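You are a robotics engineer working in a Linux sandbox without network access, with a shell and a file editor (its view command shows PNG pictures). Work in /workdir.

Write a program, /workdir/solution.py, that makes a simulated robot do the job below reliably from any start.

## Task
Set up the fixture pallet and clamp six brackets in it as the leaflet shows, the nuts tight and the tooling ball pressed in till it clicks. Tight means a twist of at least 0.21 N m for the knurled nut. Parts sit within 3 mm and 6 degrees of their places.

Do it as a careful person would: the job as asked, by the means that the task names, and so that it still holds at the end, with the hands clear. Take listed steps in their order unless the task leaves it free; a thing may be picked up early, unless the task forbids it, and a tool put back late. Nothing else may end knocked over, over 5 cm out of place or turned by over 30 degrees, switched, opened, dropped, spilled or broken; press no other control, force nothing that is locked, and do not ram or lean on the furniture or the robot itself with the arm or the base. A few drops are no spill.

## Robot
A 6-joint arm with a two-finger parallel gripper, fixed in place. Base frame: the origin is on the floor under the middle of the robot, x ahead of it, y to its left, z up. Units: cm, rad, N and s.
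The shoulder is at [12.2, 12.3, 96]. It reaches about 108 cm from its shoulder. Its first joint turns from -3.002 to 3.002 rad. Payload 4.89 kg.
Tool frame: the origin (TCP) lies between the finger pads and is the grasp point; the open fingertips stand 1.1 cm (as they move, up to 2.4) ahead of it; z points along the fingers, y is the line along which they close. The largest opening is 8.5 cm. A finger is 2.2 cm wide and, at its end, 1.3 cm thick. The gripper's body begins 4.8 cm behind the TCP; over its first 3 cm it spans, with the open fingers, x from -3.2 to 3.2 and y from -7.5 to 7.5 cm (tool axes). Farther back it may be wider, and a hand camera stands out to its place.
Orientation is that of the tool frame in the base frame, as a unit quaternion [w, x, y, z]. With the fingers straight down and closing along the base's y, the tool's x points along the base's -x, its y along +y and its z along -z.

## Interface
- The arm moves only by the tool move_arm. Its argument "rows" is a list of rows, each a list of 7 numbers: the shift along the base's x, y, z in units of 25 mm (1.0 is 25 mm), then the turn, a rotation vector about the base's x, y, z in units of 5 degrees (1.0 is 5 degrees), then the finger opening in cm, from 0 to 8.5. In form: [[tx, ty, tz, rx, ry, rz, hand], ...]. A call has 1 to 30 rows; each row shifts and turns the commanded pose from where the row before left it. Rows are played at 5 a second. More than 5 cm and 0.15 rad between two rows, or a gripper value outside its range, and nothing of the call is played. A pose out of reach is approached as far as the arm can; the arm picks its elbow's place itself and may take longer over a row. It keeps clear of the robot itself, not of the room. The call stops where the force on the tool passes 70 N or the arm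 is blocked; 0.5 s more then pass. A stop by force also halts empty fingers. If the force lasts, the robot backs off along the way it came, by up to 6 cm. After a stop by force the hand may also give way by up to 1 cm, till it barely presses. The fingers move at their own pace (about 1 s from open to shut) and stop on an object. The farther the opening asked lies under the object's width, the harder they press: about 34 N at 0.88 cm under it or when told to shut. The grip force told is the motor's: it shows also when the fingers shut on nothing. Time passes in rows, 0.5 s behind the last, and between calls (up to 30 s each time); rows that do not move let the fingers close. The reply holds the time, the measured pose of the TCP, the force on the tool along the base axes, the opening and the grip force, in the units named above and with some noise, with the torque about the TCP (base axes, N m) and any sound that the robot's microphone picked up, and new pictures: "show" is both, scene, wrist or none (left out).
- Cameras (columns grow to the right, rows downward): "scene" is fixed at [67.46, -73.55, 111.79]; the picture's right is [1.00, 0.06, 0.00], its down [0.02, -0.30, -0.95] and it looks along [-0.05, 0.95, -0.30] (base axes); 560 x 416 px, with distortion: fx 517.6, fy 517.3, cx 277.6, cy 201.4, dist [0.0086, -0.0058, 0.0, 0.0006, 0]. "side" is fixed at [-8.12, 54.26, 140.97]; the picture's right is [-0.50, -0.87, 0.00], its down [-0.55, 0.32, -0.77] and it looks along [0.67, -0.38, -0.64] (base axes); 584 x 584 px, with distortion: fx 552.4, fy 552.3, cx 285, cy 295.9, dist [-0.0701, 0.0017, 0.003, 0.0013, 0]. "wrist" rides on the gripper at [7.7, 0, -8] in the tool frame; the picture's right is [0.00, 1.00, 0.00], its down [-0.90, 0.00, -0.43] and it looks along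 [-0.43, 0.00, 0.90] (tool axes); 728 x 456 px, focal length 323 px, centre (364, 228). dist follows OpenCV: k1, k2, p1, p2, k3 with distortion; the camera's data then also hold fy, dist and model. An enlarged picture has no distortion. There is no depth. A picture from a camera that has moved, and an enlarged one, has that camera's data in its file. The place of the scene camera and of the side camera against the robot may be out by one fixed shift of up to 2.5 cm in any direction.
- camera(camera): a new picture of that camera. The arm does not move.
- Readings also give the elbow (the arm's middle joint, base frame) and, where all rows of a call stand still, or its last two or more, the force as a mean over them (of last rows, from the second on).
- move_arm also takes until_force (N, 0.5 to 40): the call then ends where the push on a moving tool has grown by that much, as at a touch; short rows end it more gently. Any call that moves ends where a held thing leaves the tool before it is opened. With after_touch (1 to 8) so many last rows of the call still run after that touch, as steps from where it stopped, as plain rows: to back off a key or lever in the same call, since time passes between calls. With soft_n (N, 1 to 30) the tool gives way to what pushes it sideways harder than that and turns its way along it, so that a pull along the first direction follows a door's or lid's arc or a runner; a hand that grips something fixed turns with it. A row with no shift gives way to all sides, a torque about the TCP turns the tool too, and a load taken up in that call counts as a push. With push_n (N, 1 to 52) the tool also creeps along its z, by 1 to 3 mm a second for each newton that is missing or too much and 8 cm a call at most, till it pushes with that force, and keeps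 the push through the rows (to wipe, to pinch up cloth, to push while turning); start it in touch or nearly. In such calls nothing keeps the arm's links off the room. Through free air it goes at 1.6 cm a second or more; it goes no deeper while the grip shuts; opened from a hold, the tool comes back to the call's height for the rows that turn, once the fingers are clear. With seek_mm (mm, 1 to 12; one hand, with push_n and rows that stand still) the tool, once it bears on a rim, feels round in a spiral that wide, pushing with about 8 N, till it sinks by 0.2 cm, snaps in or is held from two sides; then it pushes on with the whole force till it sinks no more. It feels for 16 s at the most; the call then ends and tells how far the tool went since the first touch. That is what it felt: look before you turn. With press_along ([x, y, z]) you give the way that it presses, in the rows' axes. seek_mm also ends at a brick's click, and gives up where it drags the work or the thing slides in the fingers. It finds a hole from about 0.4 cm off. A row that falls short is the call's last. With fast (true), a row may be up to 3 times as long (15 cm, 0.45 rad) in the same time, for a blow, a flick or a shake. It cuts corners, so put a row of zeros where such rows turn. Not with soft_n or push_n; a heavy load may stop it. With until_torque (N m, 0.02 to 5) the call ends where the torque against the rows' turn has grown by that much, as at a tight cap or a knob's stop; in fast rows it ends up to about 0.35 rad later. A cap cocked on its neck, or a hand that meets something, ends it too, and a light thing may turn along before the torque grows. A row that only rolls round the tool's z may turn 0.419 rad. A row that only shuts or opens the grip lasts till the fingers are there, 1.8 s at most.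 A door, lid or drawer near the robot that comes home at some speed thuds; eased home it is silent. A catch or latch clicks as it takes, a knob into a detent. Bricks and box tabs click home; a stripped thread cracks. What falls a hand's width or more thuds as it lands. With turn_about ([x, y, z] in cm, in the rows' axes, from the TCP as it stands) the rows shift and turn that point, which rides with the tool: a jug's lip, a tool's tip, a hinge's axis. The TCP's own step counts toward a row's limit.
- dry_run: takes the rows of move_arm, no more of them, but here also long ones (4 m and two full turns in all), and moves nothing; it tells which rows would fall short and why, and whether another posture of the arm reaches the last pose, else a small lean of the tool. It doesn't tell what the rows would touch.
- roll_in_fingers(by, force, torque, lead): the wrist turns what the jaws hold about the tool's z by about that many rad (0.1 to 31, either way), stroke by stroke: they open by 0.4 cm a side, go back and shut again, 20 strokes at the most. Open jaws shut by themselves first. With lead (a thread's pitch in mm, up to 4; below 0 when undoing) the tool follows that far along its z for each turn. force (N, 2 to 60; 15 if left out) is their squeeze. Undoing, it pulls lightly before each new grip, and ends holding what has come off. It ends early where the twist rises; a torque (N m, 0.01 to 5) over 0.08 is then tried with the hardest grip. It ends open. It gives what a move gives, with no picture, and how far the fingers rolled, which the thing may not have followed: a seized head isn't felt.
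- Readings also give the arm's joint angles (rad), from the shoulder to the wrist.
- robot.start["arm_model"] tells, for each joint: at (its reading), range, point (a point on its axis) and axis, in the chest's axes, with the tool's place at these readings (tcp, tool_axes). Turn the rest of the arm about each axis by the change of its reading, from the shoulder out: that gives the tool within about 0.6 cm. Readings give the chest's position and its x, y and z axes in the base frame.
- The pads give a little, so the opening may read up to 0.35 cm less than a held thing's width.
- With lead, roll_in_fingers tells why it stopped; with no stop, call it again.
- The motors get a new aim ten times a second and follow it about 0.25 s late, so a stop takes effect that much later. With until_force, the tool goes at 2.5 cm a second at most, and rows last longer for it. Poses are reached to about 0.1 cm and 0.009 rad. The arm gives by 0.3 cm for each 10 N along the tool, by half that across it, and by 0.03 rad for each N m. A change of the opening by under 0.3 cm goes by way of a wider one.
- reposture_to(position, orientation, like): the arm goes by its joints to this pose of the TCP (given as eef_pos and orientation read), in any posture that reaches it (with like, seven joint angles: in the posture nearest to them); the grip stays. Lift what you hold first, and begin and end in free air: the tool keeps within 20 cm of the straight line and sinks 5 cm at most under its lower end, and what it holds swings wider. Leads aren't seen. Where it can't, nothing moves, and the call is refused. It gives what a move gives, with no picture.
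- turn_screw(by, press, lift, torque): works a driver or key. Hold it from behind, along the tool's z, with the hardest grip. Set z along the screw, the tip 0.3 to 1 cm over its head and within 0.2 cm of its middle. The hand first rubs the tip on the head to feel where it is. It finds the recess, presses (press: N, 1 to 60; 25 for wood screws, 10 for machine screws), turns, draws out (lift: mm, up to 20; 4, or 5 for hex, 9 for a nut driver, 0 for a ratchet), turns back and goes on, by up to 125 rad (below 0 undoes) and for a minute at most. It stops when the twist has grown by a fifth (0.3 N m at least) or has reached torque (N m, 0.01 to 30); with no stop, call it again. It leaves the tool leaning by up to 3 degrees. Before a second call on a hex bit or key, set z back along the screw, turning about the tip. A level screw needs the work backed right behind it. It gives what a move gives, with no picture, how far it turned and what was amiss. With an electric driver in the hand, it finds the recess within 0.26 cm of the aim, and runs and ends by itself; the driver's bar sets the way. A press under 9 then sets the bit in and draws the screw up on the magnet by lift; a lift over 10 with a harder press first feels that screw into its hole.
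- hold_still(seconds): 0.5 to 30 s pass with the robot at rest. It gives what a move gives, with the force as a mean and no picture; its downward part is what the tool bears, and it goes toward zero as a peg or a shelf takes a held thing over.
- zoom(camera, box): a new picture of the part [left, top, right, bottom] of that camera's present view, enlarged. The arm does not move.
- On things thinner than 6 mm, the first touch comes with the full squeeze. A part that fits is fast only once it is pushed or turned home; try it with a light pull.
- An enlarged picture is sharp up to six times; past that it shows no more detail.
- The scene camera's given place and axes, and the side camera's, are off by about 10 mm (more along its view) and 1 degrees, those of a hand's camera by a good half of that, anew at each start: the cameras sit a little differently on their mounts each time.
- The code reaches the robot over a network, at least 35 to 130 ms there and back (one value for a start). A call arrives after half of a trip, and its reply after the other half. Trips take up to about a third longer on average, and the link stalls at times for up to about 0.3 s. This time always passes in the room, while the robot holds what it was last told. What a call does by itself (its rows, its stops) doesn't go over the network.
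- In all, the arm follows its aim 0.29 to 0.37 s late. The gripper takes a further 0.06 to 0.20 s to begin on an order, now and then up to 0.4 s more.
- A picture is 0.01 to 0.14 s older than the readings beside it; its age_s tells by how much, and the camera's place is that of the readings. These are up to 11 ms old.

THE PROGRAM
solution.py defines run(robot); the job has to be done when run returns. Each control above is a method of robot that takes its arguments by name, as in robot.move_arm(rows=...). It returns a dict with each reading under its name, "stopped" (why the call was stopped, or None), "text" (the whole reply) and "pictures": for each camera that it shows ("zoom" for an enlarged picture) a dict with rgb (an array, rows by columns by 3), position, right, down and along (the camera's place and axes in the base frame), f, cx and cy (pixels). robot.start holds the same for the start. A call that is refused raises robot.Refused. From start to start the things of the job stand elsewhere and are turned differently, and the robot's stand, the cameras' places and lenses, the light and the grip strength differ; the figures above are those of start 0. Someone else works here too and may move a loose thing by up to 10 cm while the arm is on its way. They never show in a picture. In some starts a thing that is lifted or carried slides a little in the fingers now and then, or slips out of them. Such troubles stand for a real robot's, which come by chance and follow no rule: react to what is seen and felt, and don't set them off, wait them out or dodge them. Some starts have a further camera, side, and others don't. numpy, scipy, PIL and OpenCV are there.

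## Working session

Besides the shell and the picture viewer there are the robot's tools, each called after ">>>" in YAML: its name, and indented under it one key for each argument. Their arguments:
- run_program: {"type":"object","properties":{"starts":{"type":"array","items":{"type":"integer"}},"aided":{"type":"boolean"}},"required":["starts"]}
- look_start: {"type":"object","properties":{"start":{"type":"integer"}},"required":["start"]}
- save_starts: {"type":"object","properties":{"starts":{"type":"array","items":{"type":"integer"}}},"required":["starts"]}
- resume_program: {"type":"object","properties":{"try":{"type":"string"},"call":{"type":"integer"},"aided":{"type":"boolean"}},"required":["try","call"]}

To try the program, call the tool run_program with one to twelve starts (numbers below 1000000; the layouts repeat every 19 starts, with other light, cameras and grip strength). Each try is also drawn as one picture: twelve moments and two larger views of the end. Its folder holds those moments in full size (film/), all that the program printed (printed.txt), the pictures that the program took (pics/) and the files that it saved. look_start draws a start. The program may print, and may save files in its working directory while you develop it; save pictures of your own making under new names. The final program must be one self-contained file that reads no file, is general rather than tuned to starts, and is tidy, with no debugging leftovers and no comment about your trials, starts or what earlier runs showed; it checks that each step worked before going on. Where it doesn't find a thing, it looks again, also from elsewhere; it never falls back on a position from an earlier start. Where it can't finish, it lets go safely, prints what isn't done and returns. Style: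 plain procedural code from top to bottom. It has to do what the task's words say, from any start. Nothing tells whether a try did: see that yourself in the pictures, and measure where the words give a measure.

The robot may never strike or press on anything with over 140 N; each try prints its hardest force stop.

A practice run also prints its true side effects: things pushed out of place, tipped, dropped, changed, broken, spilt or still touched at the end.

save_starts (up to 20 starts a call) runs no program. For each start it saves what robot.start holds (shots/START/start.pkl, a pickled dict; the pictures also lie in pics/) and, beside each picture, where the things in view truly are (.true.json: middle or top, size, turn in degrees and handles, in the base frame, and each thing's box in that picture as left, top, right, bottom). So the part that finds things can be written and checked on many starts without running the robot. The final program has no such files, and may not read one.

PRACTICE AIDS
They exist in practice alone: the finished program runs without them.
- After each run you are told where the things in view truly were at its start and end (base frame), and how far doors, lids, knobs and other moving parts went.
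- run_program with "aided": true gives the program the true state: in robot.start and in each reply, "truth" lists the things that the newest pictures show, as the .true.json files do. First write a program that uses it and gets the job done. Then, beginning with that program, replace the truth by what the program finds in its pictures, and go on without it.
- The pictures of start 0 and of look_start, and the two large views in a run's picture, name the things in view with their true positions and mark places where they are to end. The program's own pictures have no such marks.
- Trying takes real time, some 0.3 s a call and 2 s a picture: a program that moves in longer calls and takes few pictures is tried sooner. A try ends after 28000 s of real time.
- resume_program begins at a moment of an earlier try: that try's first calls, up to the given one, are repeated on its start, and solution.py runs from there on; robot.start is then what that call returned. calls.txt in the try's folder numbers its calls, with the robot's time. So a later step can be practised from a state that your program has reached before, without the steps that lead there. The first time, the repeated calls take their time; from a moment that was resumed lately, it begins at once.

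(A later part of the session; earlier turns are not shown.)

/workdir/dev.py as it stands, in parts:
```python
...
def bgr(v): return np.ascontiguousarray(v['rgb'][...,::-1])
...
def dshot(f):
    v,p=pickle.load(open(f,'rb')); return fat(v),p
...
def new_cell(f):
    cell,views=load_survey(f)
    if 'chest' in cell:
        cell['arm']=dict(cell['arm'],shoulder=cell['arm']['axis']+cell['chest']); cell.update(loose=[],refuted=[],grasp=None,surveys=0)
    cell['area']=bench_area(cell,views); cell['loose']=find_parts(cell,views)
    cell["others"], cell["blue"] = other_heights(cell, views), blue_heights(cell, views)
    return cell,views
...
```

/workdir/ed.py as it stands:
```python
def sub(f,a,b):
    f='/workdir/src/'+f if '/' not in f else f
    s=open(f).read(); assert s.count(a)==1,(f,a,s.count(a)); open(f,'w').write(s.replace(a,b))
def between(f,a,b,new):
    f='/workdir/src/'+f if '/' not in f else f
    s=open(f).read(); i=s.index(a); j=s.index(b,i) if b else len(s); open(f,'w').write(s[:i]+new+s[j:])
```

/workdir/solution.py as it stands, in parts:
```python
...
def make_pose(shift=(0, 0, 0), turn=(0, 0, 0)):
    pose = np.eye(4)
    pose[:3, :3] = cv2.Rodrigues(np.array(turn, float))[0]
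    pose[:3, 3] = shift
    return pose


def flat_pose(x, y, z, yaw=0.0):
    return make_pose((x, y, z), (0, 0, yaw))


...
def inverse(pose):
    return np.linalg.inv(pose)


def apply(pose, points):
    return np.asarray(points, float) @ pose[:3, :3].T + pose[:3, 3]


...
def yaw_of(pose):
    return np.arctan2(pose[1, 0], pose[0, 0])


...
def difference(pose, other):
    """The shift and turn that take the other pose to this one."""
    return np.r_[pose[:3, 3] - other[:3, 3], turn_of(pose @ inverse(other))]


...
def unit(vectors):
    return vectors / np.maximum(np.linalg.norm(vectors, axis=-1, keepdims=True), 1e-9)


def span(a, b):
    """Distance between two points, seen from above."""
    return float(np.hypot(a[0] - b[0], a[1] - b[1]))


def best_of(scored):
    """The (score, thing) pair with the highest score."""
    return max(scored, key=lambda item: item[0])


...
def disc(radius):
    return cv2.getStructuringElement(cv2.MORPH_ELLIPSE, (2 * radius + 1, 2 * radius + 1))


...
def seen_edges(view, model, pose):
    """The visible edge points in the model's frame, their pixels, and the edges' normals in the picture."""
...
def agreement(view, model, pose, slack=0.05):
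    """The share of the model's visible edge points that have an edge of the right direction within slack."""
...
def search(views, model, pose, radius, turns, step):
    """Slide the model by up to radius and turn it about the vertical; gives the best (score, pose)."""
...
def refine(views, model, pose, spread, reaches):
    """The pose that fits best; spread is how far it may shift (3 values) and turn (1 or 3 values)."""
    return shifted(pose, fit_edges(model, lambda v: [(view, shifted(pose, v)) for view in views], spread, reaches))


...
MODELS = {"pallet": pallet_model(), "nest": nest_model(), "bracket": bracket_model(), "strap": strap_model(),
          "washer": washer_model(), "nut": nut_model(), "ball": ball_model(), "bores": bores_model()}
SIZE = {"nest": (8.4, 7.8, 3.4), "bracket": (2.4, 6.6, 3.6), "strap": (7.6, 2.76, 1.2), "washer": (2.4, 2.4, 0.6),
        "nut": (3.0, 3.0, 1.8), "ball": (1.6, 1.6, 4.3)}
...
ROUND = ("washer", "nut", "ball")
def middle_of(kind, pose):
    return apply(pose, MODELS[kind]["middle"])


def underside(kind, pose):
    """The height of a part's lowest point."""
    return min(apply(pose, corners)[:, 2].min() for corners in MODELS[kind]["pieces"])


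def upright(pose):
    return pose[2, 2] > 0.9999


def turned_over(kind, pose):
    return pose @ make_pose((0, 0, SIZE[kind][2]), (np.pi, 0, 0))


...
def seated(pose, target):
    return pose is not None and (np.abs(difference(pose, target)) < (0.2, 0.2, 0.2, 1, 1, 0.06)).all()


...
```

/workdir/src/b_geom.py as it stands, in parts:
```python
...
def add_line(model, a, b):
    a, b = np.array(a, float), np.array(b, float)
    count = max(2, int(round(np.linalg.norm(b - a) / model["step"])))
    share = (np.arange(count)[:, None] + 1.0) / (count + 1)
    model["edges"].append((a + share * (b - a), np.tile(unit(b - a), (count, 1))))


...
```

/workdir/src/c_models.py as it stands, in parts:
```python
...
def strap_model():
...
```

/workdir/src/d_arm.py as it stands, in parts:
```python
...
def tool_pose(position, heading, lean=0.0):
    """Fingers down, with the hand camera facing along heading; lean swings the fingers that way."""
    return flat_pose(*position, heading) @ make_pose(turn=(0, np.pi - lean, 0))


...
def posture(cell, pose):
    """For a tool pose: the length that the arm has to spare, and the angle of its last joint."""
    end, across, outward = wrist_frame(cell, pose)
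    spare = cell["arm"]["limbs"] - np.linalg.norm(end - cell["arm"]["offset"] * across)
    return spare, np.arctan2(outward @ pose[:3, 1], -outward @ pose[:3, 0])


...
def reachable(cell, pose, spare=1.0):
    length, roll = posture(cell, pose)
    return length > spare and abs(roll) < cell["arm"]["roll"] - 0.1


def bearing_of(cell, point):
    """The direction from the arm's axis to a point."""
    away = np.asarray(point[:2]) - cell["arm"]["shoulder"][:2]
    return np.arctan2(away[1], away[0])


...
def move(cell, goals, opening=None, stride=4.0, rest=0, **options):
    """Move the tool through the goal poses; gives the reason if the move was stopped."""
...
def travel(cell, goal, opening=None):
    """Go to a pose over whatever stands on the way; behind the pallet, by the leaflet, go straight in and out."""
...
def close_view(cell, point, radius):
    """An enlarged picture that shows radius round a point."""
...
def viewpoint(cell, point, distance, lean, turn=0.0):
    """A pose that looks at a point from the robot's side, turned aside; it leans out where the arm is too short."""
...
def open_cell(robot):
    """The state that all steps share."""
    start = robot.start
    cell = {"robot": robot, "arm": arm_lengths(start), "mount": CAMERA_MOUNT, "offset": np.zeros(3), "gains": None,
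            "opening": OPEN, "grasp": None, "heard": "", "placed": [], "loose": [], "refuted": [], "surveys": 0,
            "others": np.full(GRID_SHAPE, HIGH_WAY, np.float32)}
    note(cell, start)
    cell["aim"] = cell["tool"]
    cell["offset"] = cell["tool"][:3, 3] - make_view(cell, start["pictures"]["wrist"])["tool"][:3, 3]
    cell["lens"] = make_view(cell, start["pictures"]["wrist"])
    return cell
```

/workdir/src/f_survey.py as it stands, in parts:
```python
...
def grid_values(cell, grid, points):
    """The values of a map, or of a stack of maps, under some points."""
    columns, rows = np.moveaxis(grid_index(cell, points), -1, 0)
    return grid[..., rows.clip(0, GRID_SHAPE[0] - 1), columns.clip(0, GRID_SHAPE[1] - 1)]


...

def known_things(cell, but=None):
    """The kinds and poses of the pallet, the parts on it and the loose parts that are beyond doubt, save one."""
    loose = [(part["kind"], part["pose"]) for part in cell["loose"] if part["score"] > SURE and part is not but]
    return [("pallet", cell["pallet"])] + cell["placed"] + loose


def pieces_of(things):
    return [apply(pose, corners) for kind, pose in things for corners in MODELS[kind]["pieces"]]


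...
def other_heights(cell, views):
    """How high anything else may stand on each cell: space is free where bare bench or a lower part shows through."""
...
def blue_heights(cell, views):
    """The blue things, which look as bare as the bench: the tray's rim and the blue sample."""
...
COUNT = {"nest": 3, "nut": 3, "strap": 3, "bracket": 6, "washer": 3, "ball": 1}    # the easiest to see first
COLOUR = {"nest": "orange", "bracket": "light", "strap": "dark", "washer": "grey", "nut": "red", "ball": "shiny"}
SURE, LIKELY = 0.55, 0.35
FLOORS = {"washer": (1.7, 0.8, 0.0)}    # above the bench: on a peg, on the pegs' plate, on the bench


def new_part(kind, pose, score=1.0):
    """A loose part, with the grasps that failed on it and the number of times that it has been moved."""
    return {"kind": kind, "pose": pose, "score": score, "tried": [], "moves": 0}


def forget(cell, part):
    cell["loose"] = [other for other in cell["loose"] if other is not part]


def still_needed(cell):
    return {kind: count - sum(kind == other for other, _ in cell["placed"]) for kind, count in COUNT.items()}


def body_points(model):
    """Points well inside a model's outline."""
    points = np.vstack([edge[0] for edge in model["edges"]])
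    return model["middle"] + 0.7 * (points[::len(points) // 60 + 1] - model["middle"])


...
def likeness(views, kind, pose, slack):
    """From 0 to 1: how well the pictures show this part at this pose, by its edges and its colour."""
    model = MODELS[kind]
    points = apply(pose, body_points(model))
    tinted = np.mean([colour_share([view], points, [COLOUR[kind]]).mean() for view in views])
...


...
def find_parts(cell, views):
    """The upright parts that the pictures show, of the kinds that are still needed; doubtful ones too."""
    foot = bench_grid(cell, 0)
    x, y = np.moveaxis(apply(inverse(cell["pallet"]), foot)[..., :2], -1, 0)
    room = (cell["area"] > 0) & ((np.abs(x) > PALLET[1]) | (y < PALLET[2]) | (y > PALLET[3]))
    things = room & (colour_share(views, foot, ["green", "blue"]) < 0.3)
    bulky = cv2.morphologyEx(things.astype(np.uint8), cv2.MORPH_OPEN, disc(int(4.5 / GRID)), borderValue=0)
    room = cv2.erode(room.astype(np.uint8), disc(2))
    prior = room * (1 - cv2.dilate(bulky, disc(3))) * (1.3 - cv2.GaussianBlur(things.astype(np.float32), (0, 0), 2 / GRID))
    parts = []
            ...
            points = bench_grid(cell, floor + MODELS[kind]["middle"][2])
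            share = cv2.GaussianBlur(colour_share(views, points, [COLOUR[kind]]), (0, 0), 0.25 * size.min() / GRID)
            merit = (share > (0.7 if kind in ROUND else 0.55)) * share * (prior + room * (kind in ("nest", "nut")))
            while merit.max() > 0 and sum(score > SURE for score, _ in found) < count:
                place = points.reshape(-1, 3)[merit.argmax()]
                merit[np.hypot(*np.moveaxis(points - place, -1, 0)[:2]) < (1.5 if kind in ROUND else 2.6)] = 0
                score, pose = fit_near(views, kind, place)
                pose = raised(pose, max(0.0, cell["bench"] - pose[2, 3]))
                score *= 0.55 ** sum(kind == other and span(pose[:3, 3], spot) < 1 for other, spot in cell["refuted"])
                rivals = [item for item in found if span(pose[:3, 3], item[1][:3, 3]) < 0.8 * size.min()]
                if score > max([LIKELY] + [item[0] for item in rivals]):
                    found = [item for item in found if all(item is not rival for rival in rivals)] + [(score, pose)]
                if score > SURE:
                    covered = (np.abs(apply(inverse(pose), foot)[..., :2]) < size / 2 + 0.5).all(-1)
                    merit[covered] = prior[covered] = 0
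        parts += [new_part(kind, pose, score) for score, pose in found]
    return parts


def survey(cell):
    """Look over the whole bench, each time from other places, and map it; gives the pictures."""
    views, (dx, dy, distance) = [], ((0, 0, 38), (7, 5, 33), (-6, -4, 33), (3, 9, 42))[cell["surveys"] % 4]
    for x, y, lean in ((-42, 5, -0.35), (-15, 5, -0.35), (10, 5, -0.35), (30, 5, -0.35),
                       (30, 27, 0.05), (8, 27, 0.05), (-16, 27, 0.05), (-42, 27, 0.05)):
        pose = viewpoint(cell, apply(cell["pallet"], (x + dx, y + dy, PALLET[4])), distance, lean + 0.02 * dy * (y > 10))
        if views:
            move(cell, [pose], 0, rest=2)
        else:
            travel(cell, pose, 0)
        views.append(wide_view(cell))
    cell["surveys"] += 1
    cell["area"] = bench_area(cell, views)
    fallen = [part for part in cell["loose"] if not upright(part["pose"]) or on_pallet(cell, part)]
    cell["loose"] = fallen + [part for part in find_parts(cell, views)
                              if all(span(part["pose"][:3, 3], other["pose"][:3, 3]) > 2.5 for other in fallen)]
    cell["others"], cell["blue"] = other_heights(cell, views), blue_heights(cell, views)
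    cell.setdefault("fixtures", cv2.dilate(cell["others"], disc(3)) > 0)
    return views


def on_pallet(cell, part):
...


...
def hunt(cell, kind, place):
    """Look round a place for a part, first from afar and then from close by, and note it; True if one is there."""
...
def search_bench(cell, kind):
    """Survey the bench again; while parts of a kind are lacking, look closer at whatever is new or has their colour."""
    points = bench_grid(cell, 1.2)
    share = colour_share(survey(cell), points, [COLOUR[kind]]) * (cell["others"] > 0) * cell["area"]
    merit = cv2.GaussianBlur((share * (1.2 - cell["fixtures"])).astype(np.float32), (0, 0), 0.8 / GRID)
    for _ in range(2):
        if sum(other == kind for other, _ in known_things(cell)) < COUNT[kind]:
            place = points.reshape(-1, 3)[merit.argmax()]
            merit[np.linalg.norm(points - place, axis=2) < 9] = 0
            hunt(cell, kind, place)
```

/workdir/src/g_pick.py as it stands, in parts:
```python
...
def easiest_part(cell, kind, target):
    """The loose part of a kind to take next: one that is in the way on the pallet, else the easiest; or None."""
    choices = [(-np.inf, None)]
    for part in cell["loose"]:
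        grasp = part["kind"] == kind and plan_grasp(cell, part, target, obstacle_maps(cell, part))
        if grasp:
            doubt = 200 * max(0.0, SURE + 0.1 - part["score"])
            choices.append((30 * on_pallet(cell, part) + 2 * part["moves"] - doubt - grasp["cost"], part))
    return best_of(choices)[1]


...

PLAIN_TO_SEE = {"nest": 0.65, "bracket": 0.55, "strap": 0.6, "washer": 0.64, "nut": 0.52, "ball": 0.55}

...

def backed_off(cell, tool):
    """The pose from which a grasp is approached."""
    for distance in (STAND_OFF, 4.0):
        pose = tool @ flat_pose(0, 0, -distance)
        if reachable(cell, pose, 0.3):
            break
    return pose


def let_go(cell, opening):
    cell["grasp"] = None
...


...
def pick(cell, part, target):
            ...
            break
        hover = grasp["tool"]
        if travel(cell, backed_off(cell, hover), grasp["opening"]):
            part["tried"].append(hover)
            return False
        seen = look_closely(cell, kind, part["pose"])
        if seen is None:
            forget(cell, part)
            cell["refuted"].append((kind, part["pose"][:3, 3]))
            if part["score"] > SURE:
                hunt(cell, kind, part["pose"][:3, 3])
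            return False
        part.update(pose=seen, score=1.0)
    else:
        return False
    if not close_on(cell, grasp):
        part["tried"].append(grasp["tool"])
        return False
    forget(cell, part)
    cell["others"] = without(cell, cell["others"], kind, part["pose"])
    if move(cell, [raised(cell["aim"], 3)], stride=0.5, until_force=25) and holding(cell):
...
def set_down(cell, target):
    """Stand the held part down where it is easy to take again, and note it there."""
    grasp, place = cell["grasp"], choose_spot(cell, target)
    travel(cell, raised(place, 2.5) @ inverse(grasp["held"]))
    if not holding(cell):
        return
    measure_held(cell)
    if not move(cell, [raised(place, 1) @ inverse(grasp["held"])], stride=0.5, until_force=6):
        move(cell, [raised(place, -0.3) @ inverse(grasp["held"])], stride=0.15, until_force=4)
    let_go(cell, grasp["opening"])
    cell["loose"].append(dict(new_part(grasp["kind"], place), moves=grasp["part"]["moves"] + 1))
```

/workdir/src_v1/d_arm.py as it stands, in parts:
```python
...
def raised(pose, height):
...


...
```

View /tmp/m.png

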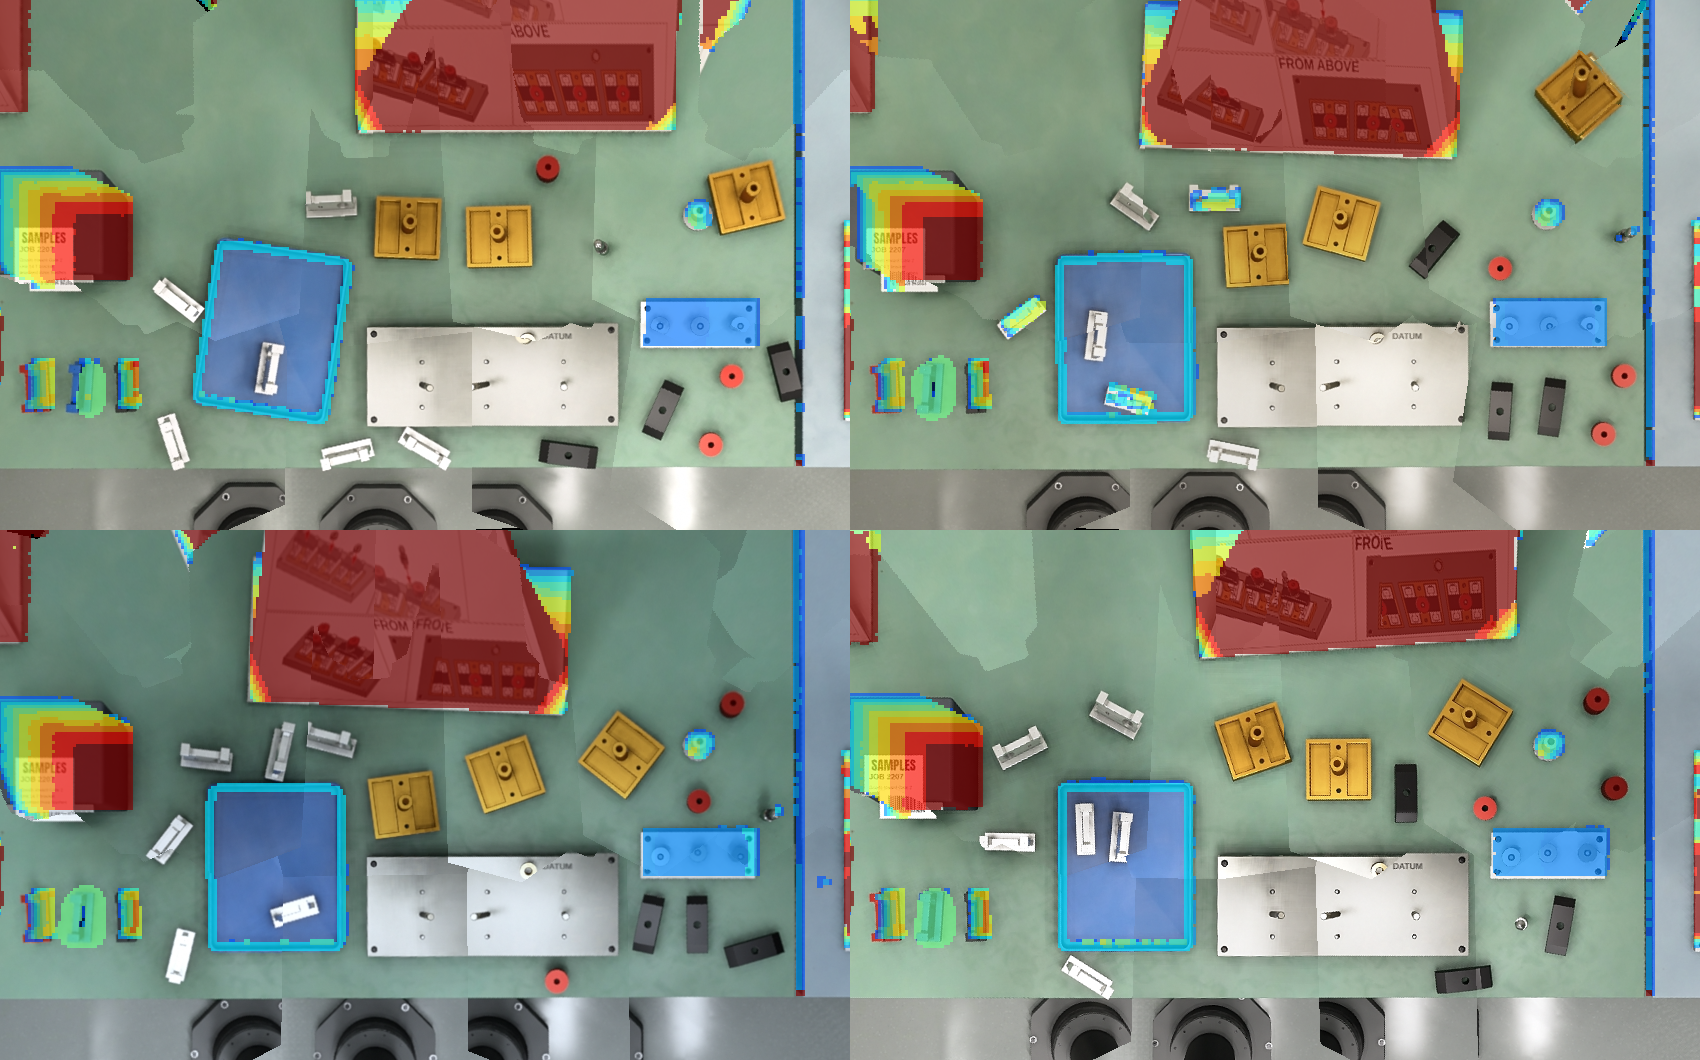

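```bash
cd /workdir; python3 - <<'E'
from ed import *
f='f_survey.py'
between(f,'def known_things','def pieces_of','''def known_things(cell, but=None):
    """The kinds and poses of the pallet, the parts on it and the loose parts, save one."""
    loose = [(part["kind"], part["pose"]) for part in cell["loose"] if part is not but]
    return [("pallet", cell["pallet"])] + cell["placed"] + loose


''')
sub(f,'SURE, LIKELY = 0.55, 0.35','SURE, LIKELY, POSSIBLE = 0.7, 0.55, 0.33    # likenesses in the pictures of the whole bench')
between(f,'def new_part','def forget','''def new_part(kind, pose, moves=0):
    """A loose part, with the grasps that failed on it and the number of times that it has been moved."""
    return {"kind": kind, "pose": pose, "tried": [], "moves": moves}


''')
sub(f,'''def body_points''','''def lacking(cell, kind):
    return sum(other == kind for other, _ in known_things(cell)) < COUNT[kind]


def body_points''')
sub(f,'''"""The upright parts that the pictures show, of the kinds that are still needed; doubtful ones too."""''','''"""What looks like an upright part of a kind that is still needed: (likeness, kind, pose), the likeliest first."""''')
sub(f,'''                score *= 0.55 ** sum(kind == other and span(pose[:3, 3], spot) < 1 for other, spot in cell["refuted"])
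''','')
sub(f,'max([LIKELY] +','max([POSSIBLE] +')
sub(f,'''                if score > SURE:
                    covered''','''                if score > LIKELY:
                    covered''')
sub(f,'''        parts += [new_part(kind, pose, score) for score, pose in found]
    return parts
''','''        parts += [(score, kind, pose) for score, pose in found]
    return sorted(parts, key=lambda item: -item[0])


def look_closely(cell, kind, pose):
    """Measure a loose part from just above it; gives its pose, or None if it is not there."""
    model, fits, level = MODELS[kind], [], abs(pose[2, 2]) > 0.99
    view = close_view(cell, middle_of(kind, pose), max(SIZE[kind]) / 2 + 1.4)
    turns = [0] if kind in ROUND and level else np.radians(np.arange(-12, 13, 3))
    for number, start in enumerate([pose, turned_over(kind, pose)] if kind in ("strap", "nut") and level else [pose]):
        fit = search([view], model, start, 1.2, turns, 0.08)[1]
        fit = refine([view], model, fit, (0.3, 0.3, 0.1, 0.05 if len(turns) > 1 else 1e-4), (0.3, 0.2, 0.1, 0.06))
        fits.append((likeness([view], kind, fit, 0.05) - 0.04 * number, fit))
    score, pose = best_of(fits)
    if score < PLAIN_TO_SEE[kind] - 0.12 * (not upright(pose)):
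        return None
    if underside(kind, pose) < cell["bench"] + 0.15:
        pose = raised(pose, cell["bench"] - underside(kind, pose))
        pose = refine([view], model, pose, (0.3, 0.3, 1e-4, 1e-4), (0.1, 0.06))
    if kind == "bracket":
        ends = [pose, pose @ flat_pose(0, 0, 0, np.pi)]
        pose = max(ends, key=lambda end: agreement(view, MODELS["bores"], end, 0.06))
    return pose
''')
sub(f,'''FLOORS = {''','''PLAIN_TO_SEE = {"nest": 0.65, "bracket": 0.55, "strap": 0.6, "washer": 0.64, "nut": 0.52, "ball": 0.55}    # from close by
FLOORS = {''')
between(f,'    fallen = [part','    cell.setdefault','''    cell["loose"] = [part for part in cell["loose"] if not upright(part["pose"]) or on_pallet(cell, part)]
    tall = cv2.erode(other_heights(cell, views), disc(4)) > 9
    for score, kind, pose in find_parts(cell, views):
        if not lacking(cell, kind) or any(span(part["pose"][:3, 3], pose[:3, 3]) < 2 for part in cell["loose"]):
            continue
        if score < SURE:
            out_of_sight = grid_values(cell, tall, pose[:3, 3]) or travel(cell, viewpoint(cell, middle_of(kind, pose), 22, 0))
            pose = None if out_of_sight else look_closely(cell, kind, pose)
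        if pose is not None:
            cell["loose"].append(new_part(kind, pose))
    cell["others"], cell["blue"] = other_heights(cell, views), blue_heights(cell, views)
''')
sub(f,'''        if sum(other == kind for other, _ in known_things(cell)) < COUNT[kind]:''','''        if lacking(cell, kind):''')
f='g_pick.py'
between(f,'PLAIN_TO_SEE =','def backed_off','')
between(f,'            doubt = 200','    return best_of(choices)','''            choices.append((30 * on_pallet(cell, part) + 2 * part["moves"] - grasp["cost"], part))
''')
sub(f,'''            cell["refuted"].append((kind, part["pose"][:3, 3]))
            if part["score"] > SURE:
                hunt(cell, kind, part["pose"][:3, 3])
''','''            hunt(cell, kind, part["pose"][:3, 3])
''')
sub(f,'part.update(pose=seen, score=1.0)','part["pose"] = seen')
sub(f,'''dict(new_part(grasp["kind"], place), moves=grasp["part"]["moves"] + 1)''','''new_part(grasp["kind"], place, grasp["part"]["moves"] + 1)''')
sub('d_arm.py',' "refuted": [],','')
E
python3 - <<'E'
from ed import *
sub('/workdir/dev.py',"cell['loose']=find_parts(cell,views)","cell['found']=find_parts(cell,views); cell['loose']=[new_part(k,p) for s,k,p in cell['found'] if s>.55]")
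E
cat > dev_log.py <<'E'

# ======== development logging (not part of the final program)
import pickle,builtins,time as _time,traceback
LOG=open('log.txt','w'); np.set_printoptions(precision=2,suppress=True,linewidth=170)
G={'n':0,'pic':0,'t':0,'view':None,'surveys':0,'t0':_time.time(),'truth':None,'quiet':0}
def log(*a): builtins.print('%4d'%G['n'],*a,file=LOG,flush=True)
def deg(d): return None if d is None else np.r_[d[:3],np.degrees(d[3:])]
class Count:
    def __init__(s,r): s.r=r; s.start=r.start; s.Refused=r.Refused
    def __getattr__(s,k):
        def f(**kw):
            G['n']+=1; r=getattr(s.r,k)(**kw)
            if r.get('truth'): G['truth']=r['truth']
            st=r.get('stopped'); h=[l for l in r['text'].split('\n') if l.startswith('heard')]
            if k=='roll_in_fingers': log('     ROLL',[l for l in r['text'].split('\n') if l.split(':')[0] in('eef_pos','fingers rolled','strokes','stopped','heard','wrist_force')])
            elif (st and 'changed by as much' not in st) or h: log('     !!',k,st and st[:70],h,r.get('eef_pos'),r.get('finger_gap'),r.get('wrist_force'))
            return r
        return f
def slim(v): return {k:v[k] for k in ('f','pose','centre','tool','gains')}|{'png':cv2.imencode('.png',v['rgb'])[1],'gap':v.get('gap')}|({'focus':v['focus']>0} if 'focus' in v else {})
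def bare(cell): return {k:v for k,v in cell.items() if k not in('robot','reply','lens')}
def overlay(view,model,pose):
    im=np.ascontiguousarray(view['rgb'][...,::-1]).copy()
    if pose is not None:
        for p in seen_edges(view,model,pose)[1]: cv2.circle(im,tuple((p*16).astype(int)),14,(255,0,255),-1,cv2.LINE_AA,4)
    return im
def shot(model,pose,name):
    cv2.imwrite('d%04d_%s.jpg'%(G['n'],name),overlay(G['view'],model,pose))
    pickle.dump((slim(G['view']),pose),open('d%04d_%s.pkl'%(G['n'],name),'wb'))
def wrapped(name):
    def deco(f):
        old=globals()[name]; globals()[name]=lambda *a,**k: f(old,*a,**k)
    return deco
def inP(cell,pose):
    q=inverse(cell['pallet'])@pose; t=np.degrees(np.arccos(np.clip(q[2,2],-1,1)))
    return '[%.1f %.1f %.1f y%.0f%s]'%(*q[:3,3],np.degrees(yaw_of(q)),' t%.0f'%t if t>1 else '')
@wrapped('make_view')
def _(old,cell,*a,**k): v=old(cell,*a,**k); v['gap']=cell['gap']; G['view']=v; G['cell']=cell; return v
@wrapped('calibrate')
def _(old,cell,p): r=old(cell,p); log('calibrate',r,r and cell['pallet'][:3,3],r and np.degrees(yaw_of(cell['pallet']))); return r
@wrapped('find_parts')
def _(old,cell,views):
    G['surveys']+=1; pickle.dump(dict(cell=bare(cell),views=[slim(v) for v in views]),open('survey%d.pkl'%G['surveys'],'wb'))
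    t=_time.time(); r=old(cell,views); log('SURVEY %.0fs'%(_time.time()-t))
    for k in COUNT: log('   ',k,' '.join('%.2f@%s'%(s,inP(cell,p)) for s,kk,p in r if kk==k))
    return r
@wrapped('survey')
def _(old,cell):
    r=old(cell); log('   lacking',[k for k in COUNT if lacking(cell,k)], 'NOTE' if any(lacking(cell,k) for k in COUNT) else ''); return r
@wrapped('fit_any_way_up')
def _(old,views,kind,places,radius):
    t=_time.time(); r=old(views,kind,places,radius); cell=G['cell']
    pickle.dump(dict(cell=bare(cell),views=[slim(v) for v in views],kind=kind,places=places,radius=radius,result=r),open('h%04d_%s.pkl'%(G['n'],kind),'wb'))
    cv2.imwrite('h%04d_%s.jpg'%(G['n'],kind),np.hstack([overlay(v,MODELS[kind],r[1]) for v in views]))
    log('   HUNT',kind,'r',radius,'%.2f'%r[0],inP(cell,r[1]),'%.0fs'%(_time.time()-t)); return r
@wrapped('close_on')
def _(old,cell,g):
    if g['cost']>.5: log('   grasp cost %.2f fit %d w %.1f open %.1f lean %.0f posture %s'%(g['cost'],g['fit'],g['width'],g['opening'],np.degrees(np.arcsin(-g['tool'][2,0])),np.array(posture(cell,g['tool']))))
    G['in_close']=g; r=old(cell,g); G['in_close']=None
    if not r: log('   NOTE close_on failed')
    return r
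@wrapped('move')
def _(old,cell,*a,**k):
    gap=cell['gap']; f=cell['reply']['grip_force']; r=old(cell,*a,**k); g=G.get('in_close')
    if g and r: log('     NOTE descent stop',deg(difference(cell['tool'],g['tool'])),cell['reply']['wrist_force'],cell['reply']['wrist_torque'],'gap',cell['gap'])
    if g and a[1:]==(0,) and not -.4<cell['gap']-g['width']<.3: log('     NOTE closed to',cell['gap'])
    if f>8 and gap>.5 and cell['opening']==0 and abs(cell['gap']-gap)>.3: log('     gap change',gap,cell['gap'],'at',inP(cell,cell['tool']))
    return r
@wrapped('look_closely')
def _(old,cell,kind,pose):
    r=old(cell,kind,pose); shot(MODELS[kind],pose if r is None else r,kind+'_look')
    log('   look',kind,'NOT THERE %s %.2f'%(inP(cell,pose),G['best']) if r is None else '%s %.2f moved %s'%(inP(cell,r),likeness([G['view']],kind,r,.05),deg(difference(r,pose))[[0,1,2,5]]), [round(agreement(G['view'],MODELS['bores'],r@flat_pose(0,0,0,t),.06),2) for t in (0,np.pi)] if kind=='bracket' and r is not None else '', 'NOTE flipped' if r is not None and r[2,2]*pose[2,2]<-.9 else ''); return r
@wrapped('best_of')
def _(old,a): r=old(a); G['best']=r[0]; return r
@wrapped('measure_held')
def _(old,cell):
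    grasp=cell['grasp']; kind=grasp['kind']; h=grasp['held']; r=old(cell)
    if r:
        p=cell['tool']@grasp['held']; d=deg(difference(grasp['held'],h)); shot(MODELS[kind],p,kind+'_held'); a=agreement(G['view'],MODELS[kind],p,.04)
        log('   held %.2f'%a,d,'SLID' if np.abs(d[:3]).max()>.25 or np.abs(d[3:]).max()>5 else '','NOTE poor' if a<.5 else '')
    else: log('   held GONE gap',cell['gap'])
    return r
@wrapped('lower')
def _(old,cell,target,height,force):
    grasp=cell['grasp']; a=deg(difference(cell['tool']@grasp['held'],target)); r=old(cell,target,height,force); log('   lower',force,bool(r),'from',a[:2],'to',deg(difference(cell['tool']@grasp['held'],target)),cell['reply']['wrist_force']); return r
@wrapped('measure_seat')
def _(old,cell,kind,target):
    r=old(cell,kind,target); p=target if r is None else r; shot(MODELS[kind],p,kind+'_seat'); log('   seat',kind,None if r is None else deg(difference(r,target)),'%.2f'%likeness([G['view']],kind,p,.05),'' if r is not None and (seated(r,target) or kind=='nut') else 'NOTE'); return r
@wrapped('choose_spot')
def _(old,cell,target):
    t=_time.time(); r=old(cell,target); log('   set_down at',inP(cell,r),'%.0fs'%(_time.time()-t)); return r
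for _n in ('pick','insert','tighten','press_home'):
    @wrapped(_n)
    def _(old,cell,*a,_n=_n):
        r=old(cell,*a)
        if not r: log('  ',_n,'-> False gap',cell['gap'])
        return r
@wrapped('fit_part')
def _(old,cell,part,target):
    log('==',part['kind'],inP(cell,part['pose']),'to',inP(cell,target),'sim %.0f real %.0f'%(cell['reply']['time_s'],_time.time()-G['t0'])); return old(cell,part,target)
@wrapped('run')
def _(old,robot):
    try: old(Count(robot))
    except Exception: log(traceback.format_exc()); raise
    log('END real %.0f'%(_time.time()-G['t0']),{k:v for k,v in still_needed(G['cell']).items() if v})
E
cat > dev_fast.py <<'E'
def fasten(cell,place,target,_old=fasten):
    if cell['grasp']['kind']=='ball': return _old(cell,place,target)
    let_go(cell,4.2); cell['placed'].append(('nut',target))
E
cat > dev_drop.py <<'E'
# deliberately drop parts, tilted, on their way to the pallet
import os
_rng=np.random.default_rng(int.from_bytes(os.urandom(4),'little')); G['drops']={}
@wrapped('insert')
def _(old,cell,place):
    kind=cell['grasp']['kind']; d=G['drops']
    if d.get(kind,0)<1 and _rng.random()<{'nest':.5,'bracket':.35,'ball':.7}.get(kind,.5):
        d[kind]=d.get(kind,0)+1
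        a=cell['tool'][:3,3]; p=a+(place[:3,3]-a)*_rng.uniform(.1,.9); q=apply(inverse(cell['pallet']),p); q[1]=max(q[1],-2); p=apply(cell['pallet'],q)
        for _ in range(20):
            pose=make_pose((p[0],p[1],cell['bench']+_rng.uniform(13,16)),unit(_rng.normal(size=3))*(1,1,0)*_rng.uniform(0,.2 if kind=='nest' else .9))@tool_pose((0,0,0),bearing_of(cell,p)+_rng.uniform(-1,1))
            if reachable(cell,pose,2): break
        else: return old(cell,place)
        travel(cell,pose)
        log('   NOTE SABOTAGE drop at',inP(cell,cell['tool']))
        move(cell,[],cell['grasp']['width']+2,rest=3)
        return False
    return old(cell,place)
E
./build.sh dev_log.py dev_fast.py dev_drop.py; python3 -m pyflakes solution.py 2>/dev/null | head; python3 - <<'E'
from dev import *
cell,views=new_cell('runs/017_start22/survey1.pkl')
for s,k,p in cell['found']:
    if k in('bracket','ball'): print(round(s,2),k,inP(cell,p))
# look_closely regression on stored pictures
import collections
R=collections.defaultdict(list)
for f in sorted(glob.glob('runs/017_*/d*_look.pkl')):
    k=f.split('_')[-2]
    if k not in('strap','nut','ball'): continue
    v,p=dshot(f); m=MODELS[k]; out=[]
    for st in (p,turned_over(k,p)):
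        turns=[0] if k in ROUND else np.radians(np.arange(-12,13,3))
        q=search([v],m,st,1.2,turns,.08)[1]; q=refine([v],m,q,(.3,.3,.1,.05 if len(turns)>1 else 1e-4),(.3,.2,.1,.06)); out.append(likeness([v],k,q,.05))
    R[k].append(out)
for k,v in R.items(): v=np.array(v); print(k,'min',v[:,0].min(),'margin',np.sort(v[:,0]-v[:,1])[:8])
E
```

```text
built
0.74 bracket [-32.8   6.4  -1.9 172.4]
0.63 bracket [-27.4  23.   -2.2  55.2]
0.57 bracket [-14.5  -9.1  -2.2  78.6]
0.53 bracket [-42.6   8.7  -2.2 126.9]
0.52 bracket [-28.6  -2.2  -2.   75.8]
0.51 bracket [-17.   24.   -2.2  90.1]
0.51 ball [36.9 19.1 -2.2 45.4]
0.47 bracket [-31.4  49.5  -2.1  69.4]
0.45 bracket [  13.2   33.    -2.2 -169.9]
0.45 ball [-54.7  -3.   -2.2  45.4]
0.43 ball [27.3 22.1 -2.2 45.4]
0.41 ball [-30.8  49.3  -2.2  45.4]
0.38 bracket [ -65.7   41.4   -2.2 -151.4]
0.38 bracket [ -64.6   39.4   -2.2 -151.2]
0.36 bracket [-70.9  36.   -2.2  90.1]
0.34 ball [22.5  7.4 -2.2 45.4]
0.34 bracket [-33.3  51.1  -2.2  65.1]
0.34 ball [-49.    1.9  -2.2  45.4]
0.34 bracket [ -56.6   13.6   -2.1 -179.6]
strap min 0.7405210733413696 margin [-0.088 -0.073 -0.05  -0.047 -0.045 -0.031 -0.026 -0.026]
nut min 0.23634527623653412 margin [0.049 0.27  0.386 0.396 0.413 0.416 0.416 0.423]
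ball min 0.802395224571228 margin [0.152 0.268 0.323 0.384 0.389 0.42  0.422 0.473]
```

```bash
cd /workdir; python3 - <<'E'
from dev import *
def cham(x):
    m=dict(strap_model(),step=.08,edges=[])
    for e in (-1,1): add_line(m,(x*e,-1.2,1.2),(x*e,1.2,1.2))
    return m
out=[];ims=[]
for f in sorted(glob.glob('runs/017_*/d*_strap_look.pkl')):
    v,p=dshot(f); out.append([agreement(v,cham(x),p,.06) for x in (2.6,1.8)]+[f])
out.sort(); print([round(o[0],2) for o in out]); print([round(o[1],2) for o in out])
cv2.imwrite('/tmp/m.png',np.vstack([np.hstack([cv2.resize(bgr(dshot(o[2])[0]),None,fx=.55,fy=.55) for o in out[k:k+4]]) for k in (0,4)]))
E
```

```text
[0.5, 0.5, 0.5, 0.5, 0.51, 0.51, 0.61, 0.62, 0.64, 0.72, 0.76, 0.82, 0.83, 0.83, 0.86, 0.89, 0.89, 0.9, 0.94, 0.95, 0.96, 1.0, 1.0, 1.0, 1.0, 1.0, 1.0, 1.0, 1.0, 1.0, 1.0, 1.0, 1.0, 1.0, 1.0, 1.0]
[0.0, 0.0, 0.0, 0.0, 0.0, 0.0, 0.0, 0.0, 0.0, 0.0, 0.0, 0.0, 0.0, 0.0, 0.0, 0.0, 0.05, 0.0, 0.0, 0.0, 0.0, 0.0, 0.0, 0.0, 0.0, 0.0, 0.0, 0.0, 0.0, 0.0, 0.0, 0.01, 0.02, 0.07, 0.08, 0.09]
```

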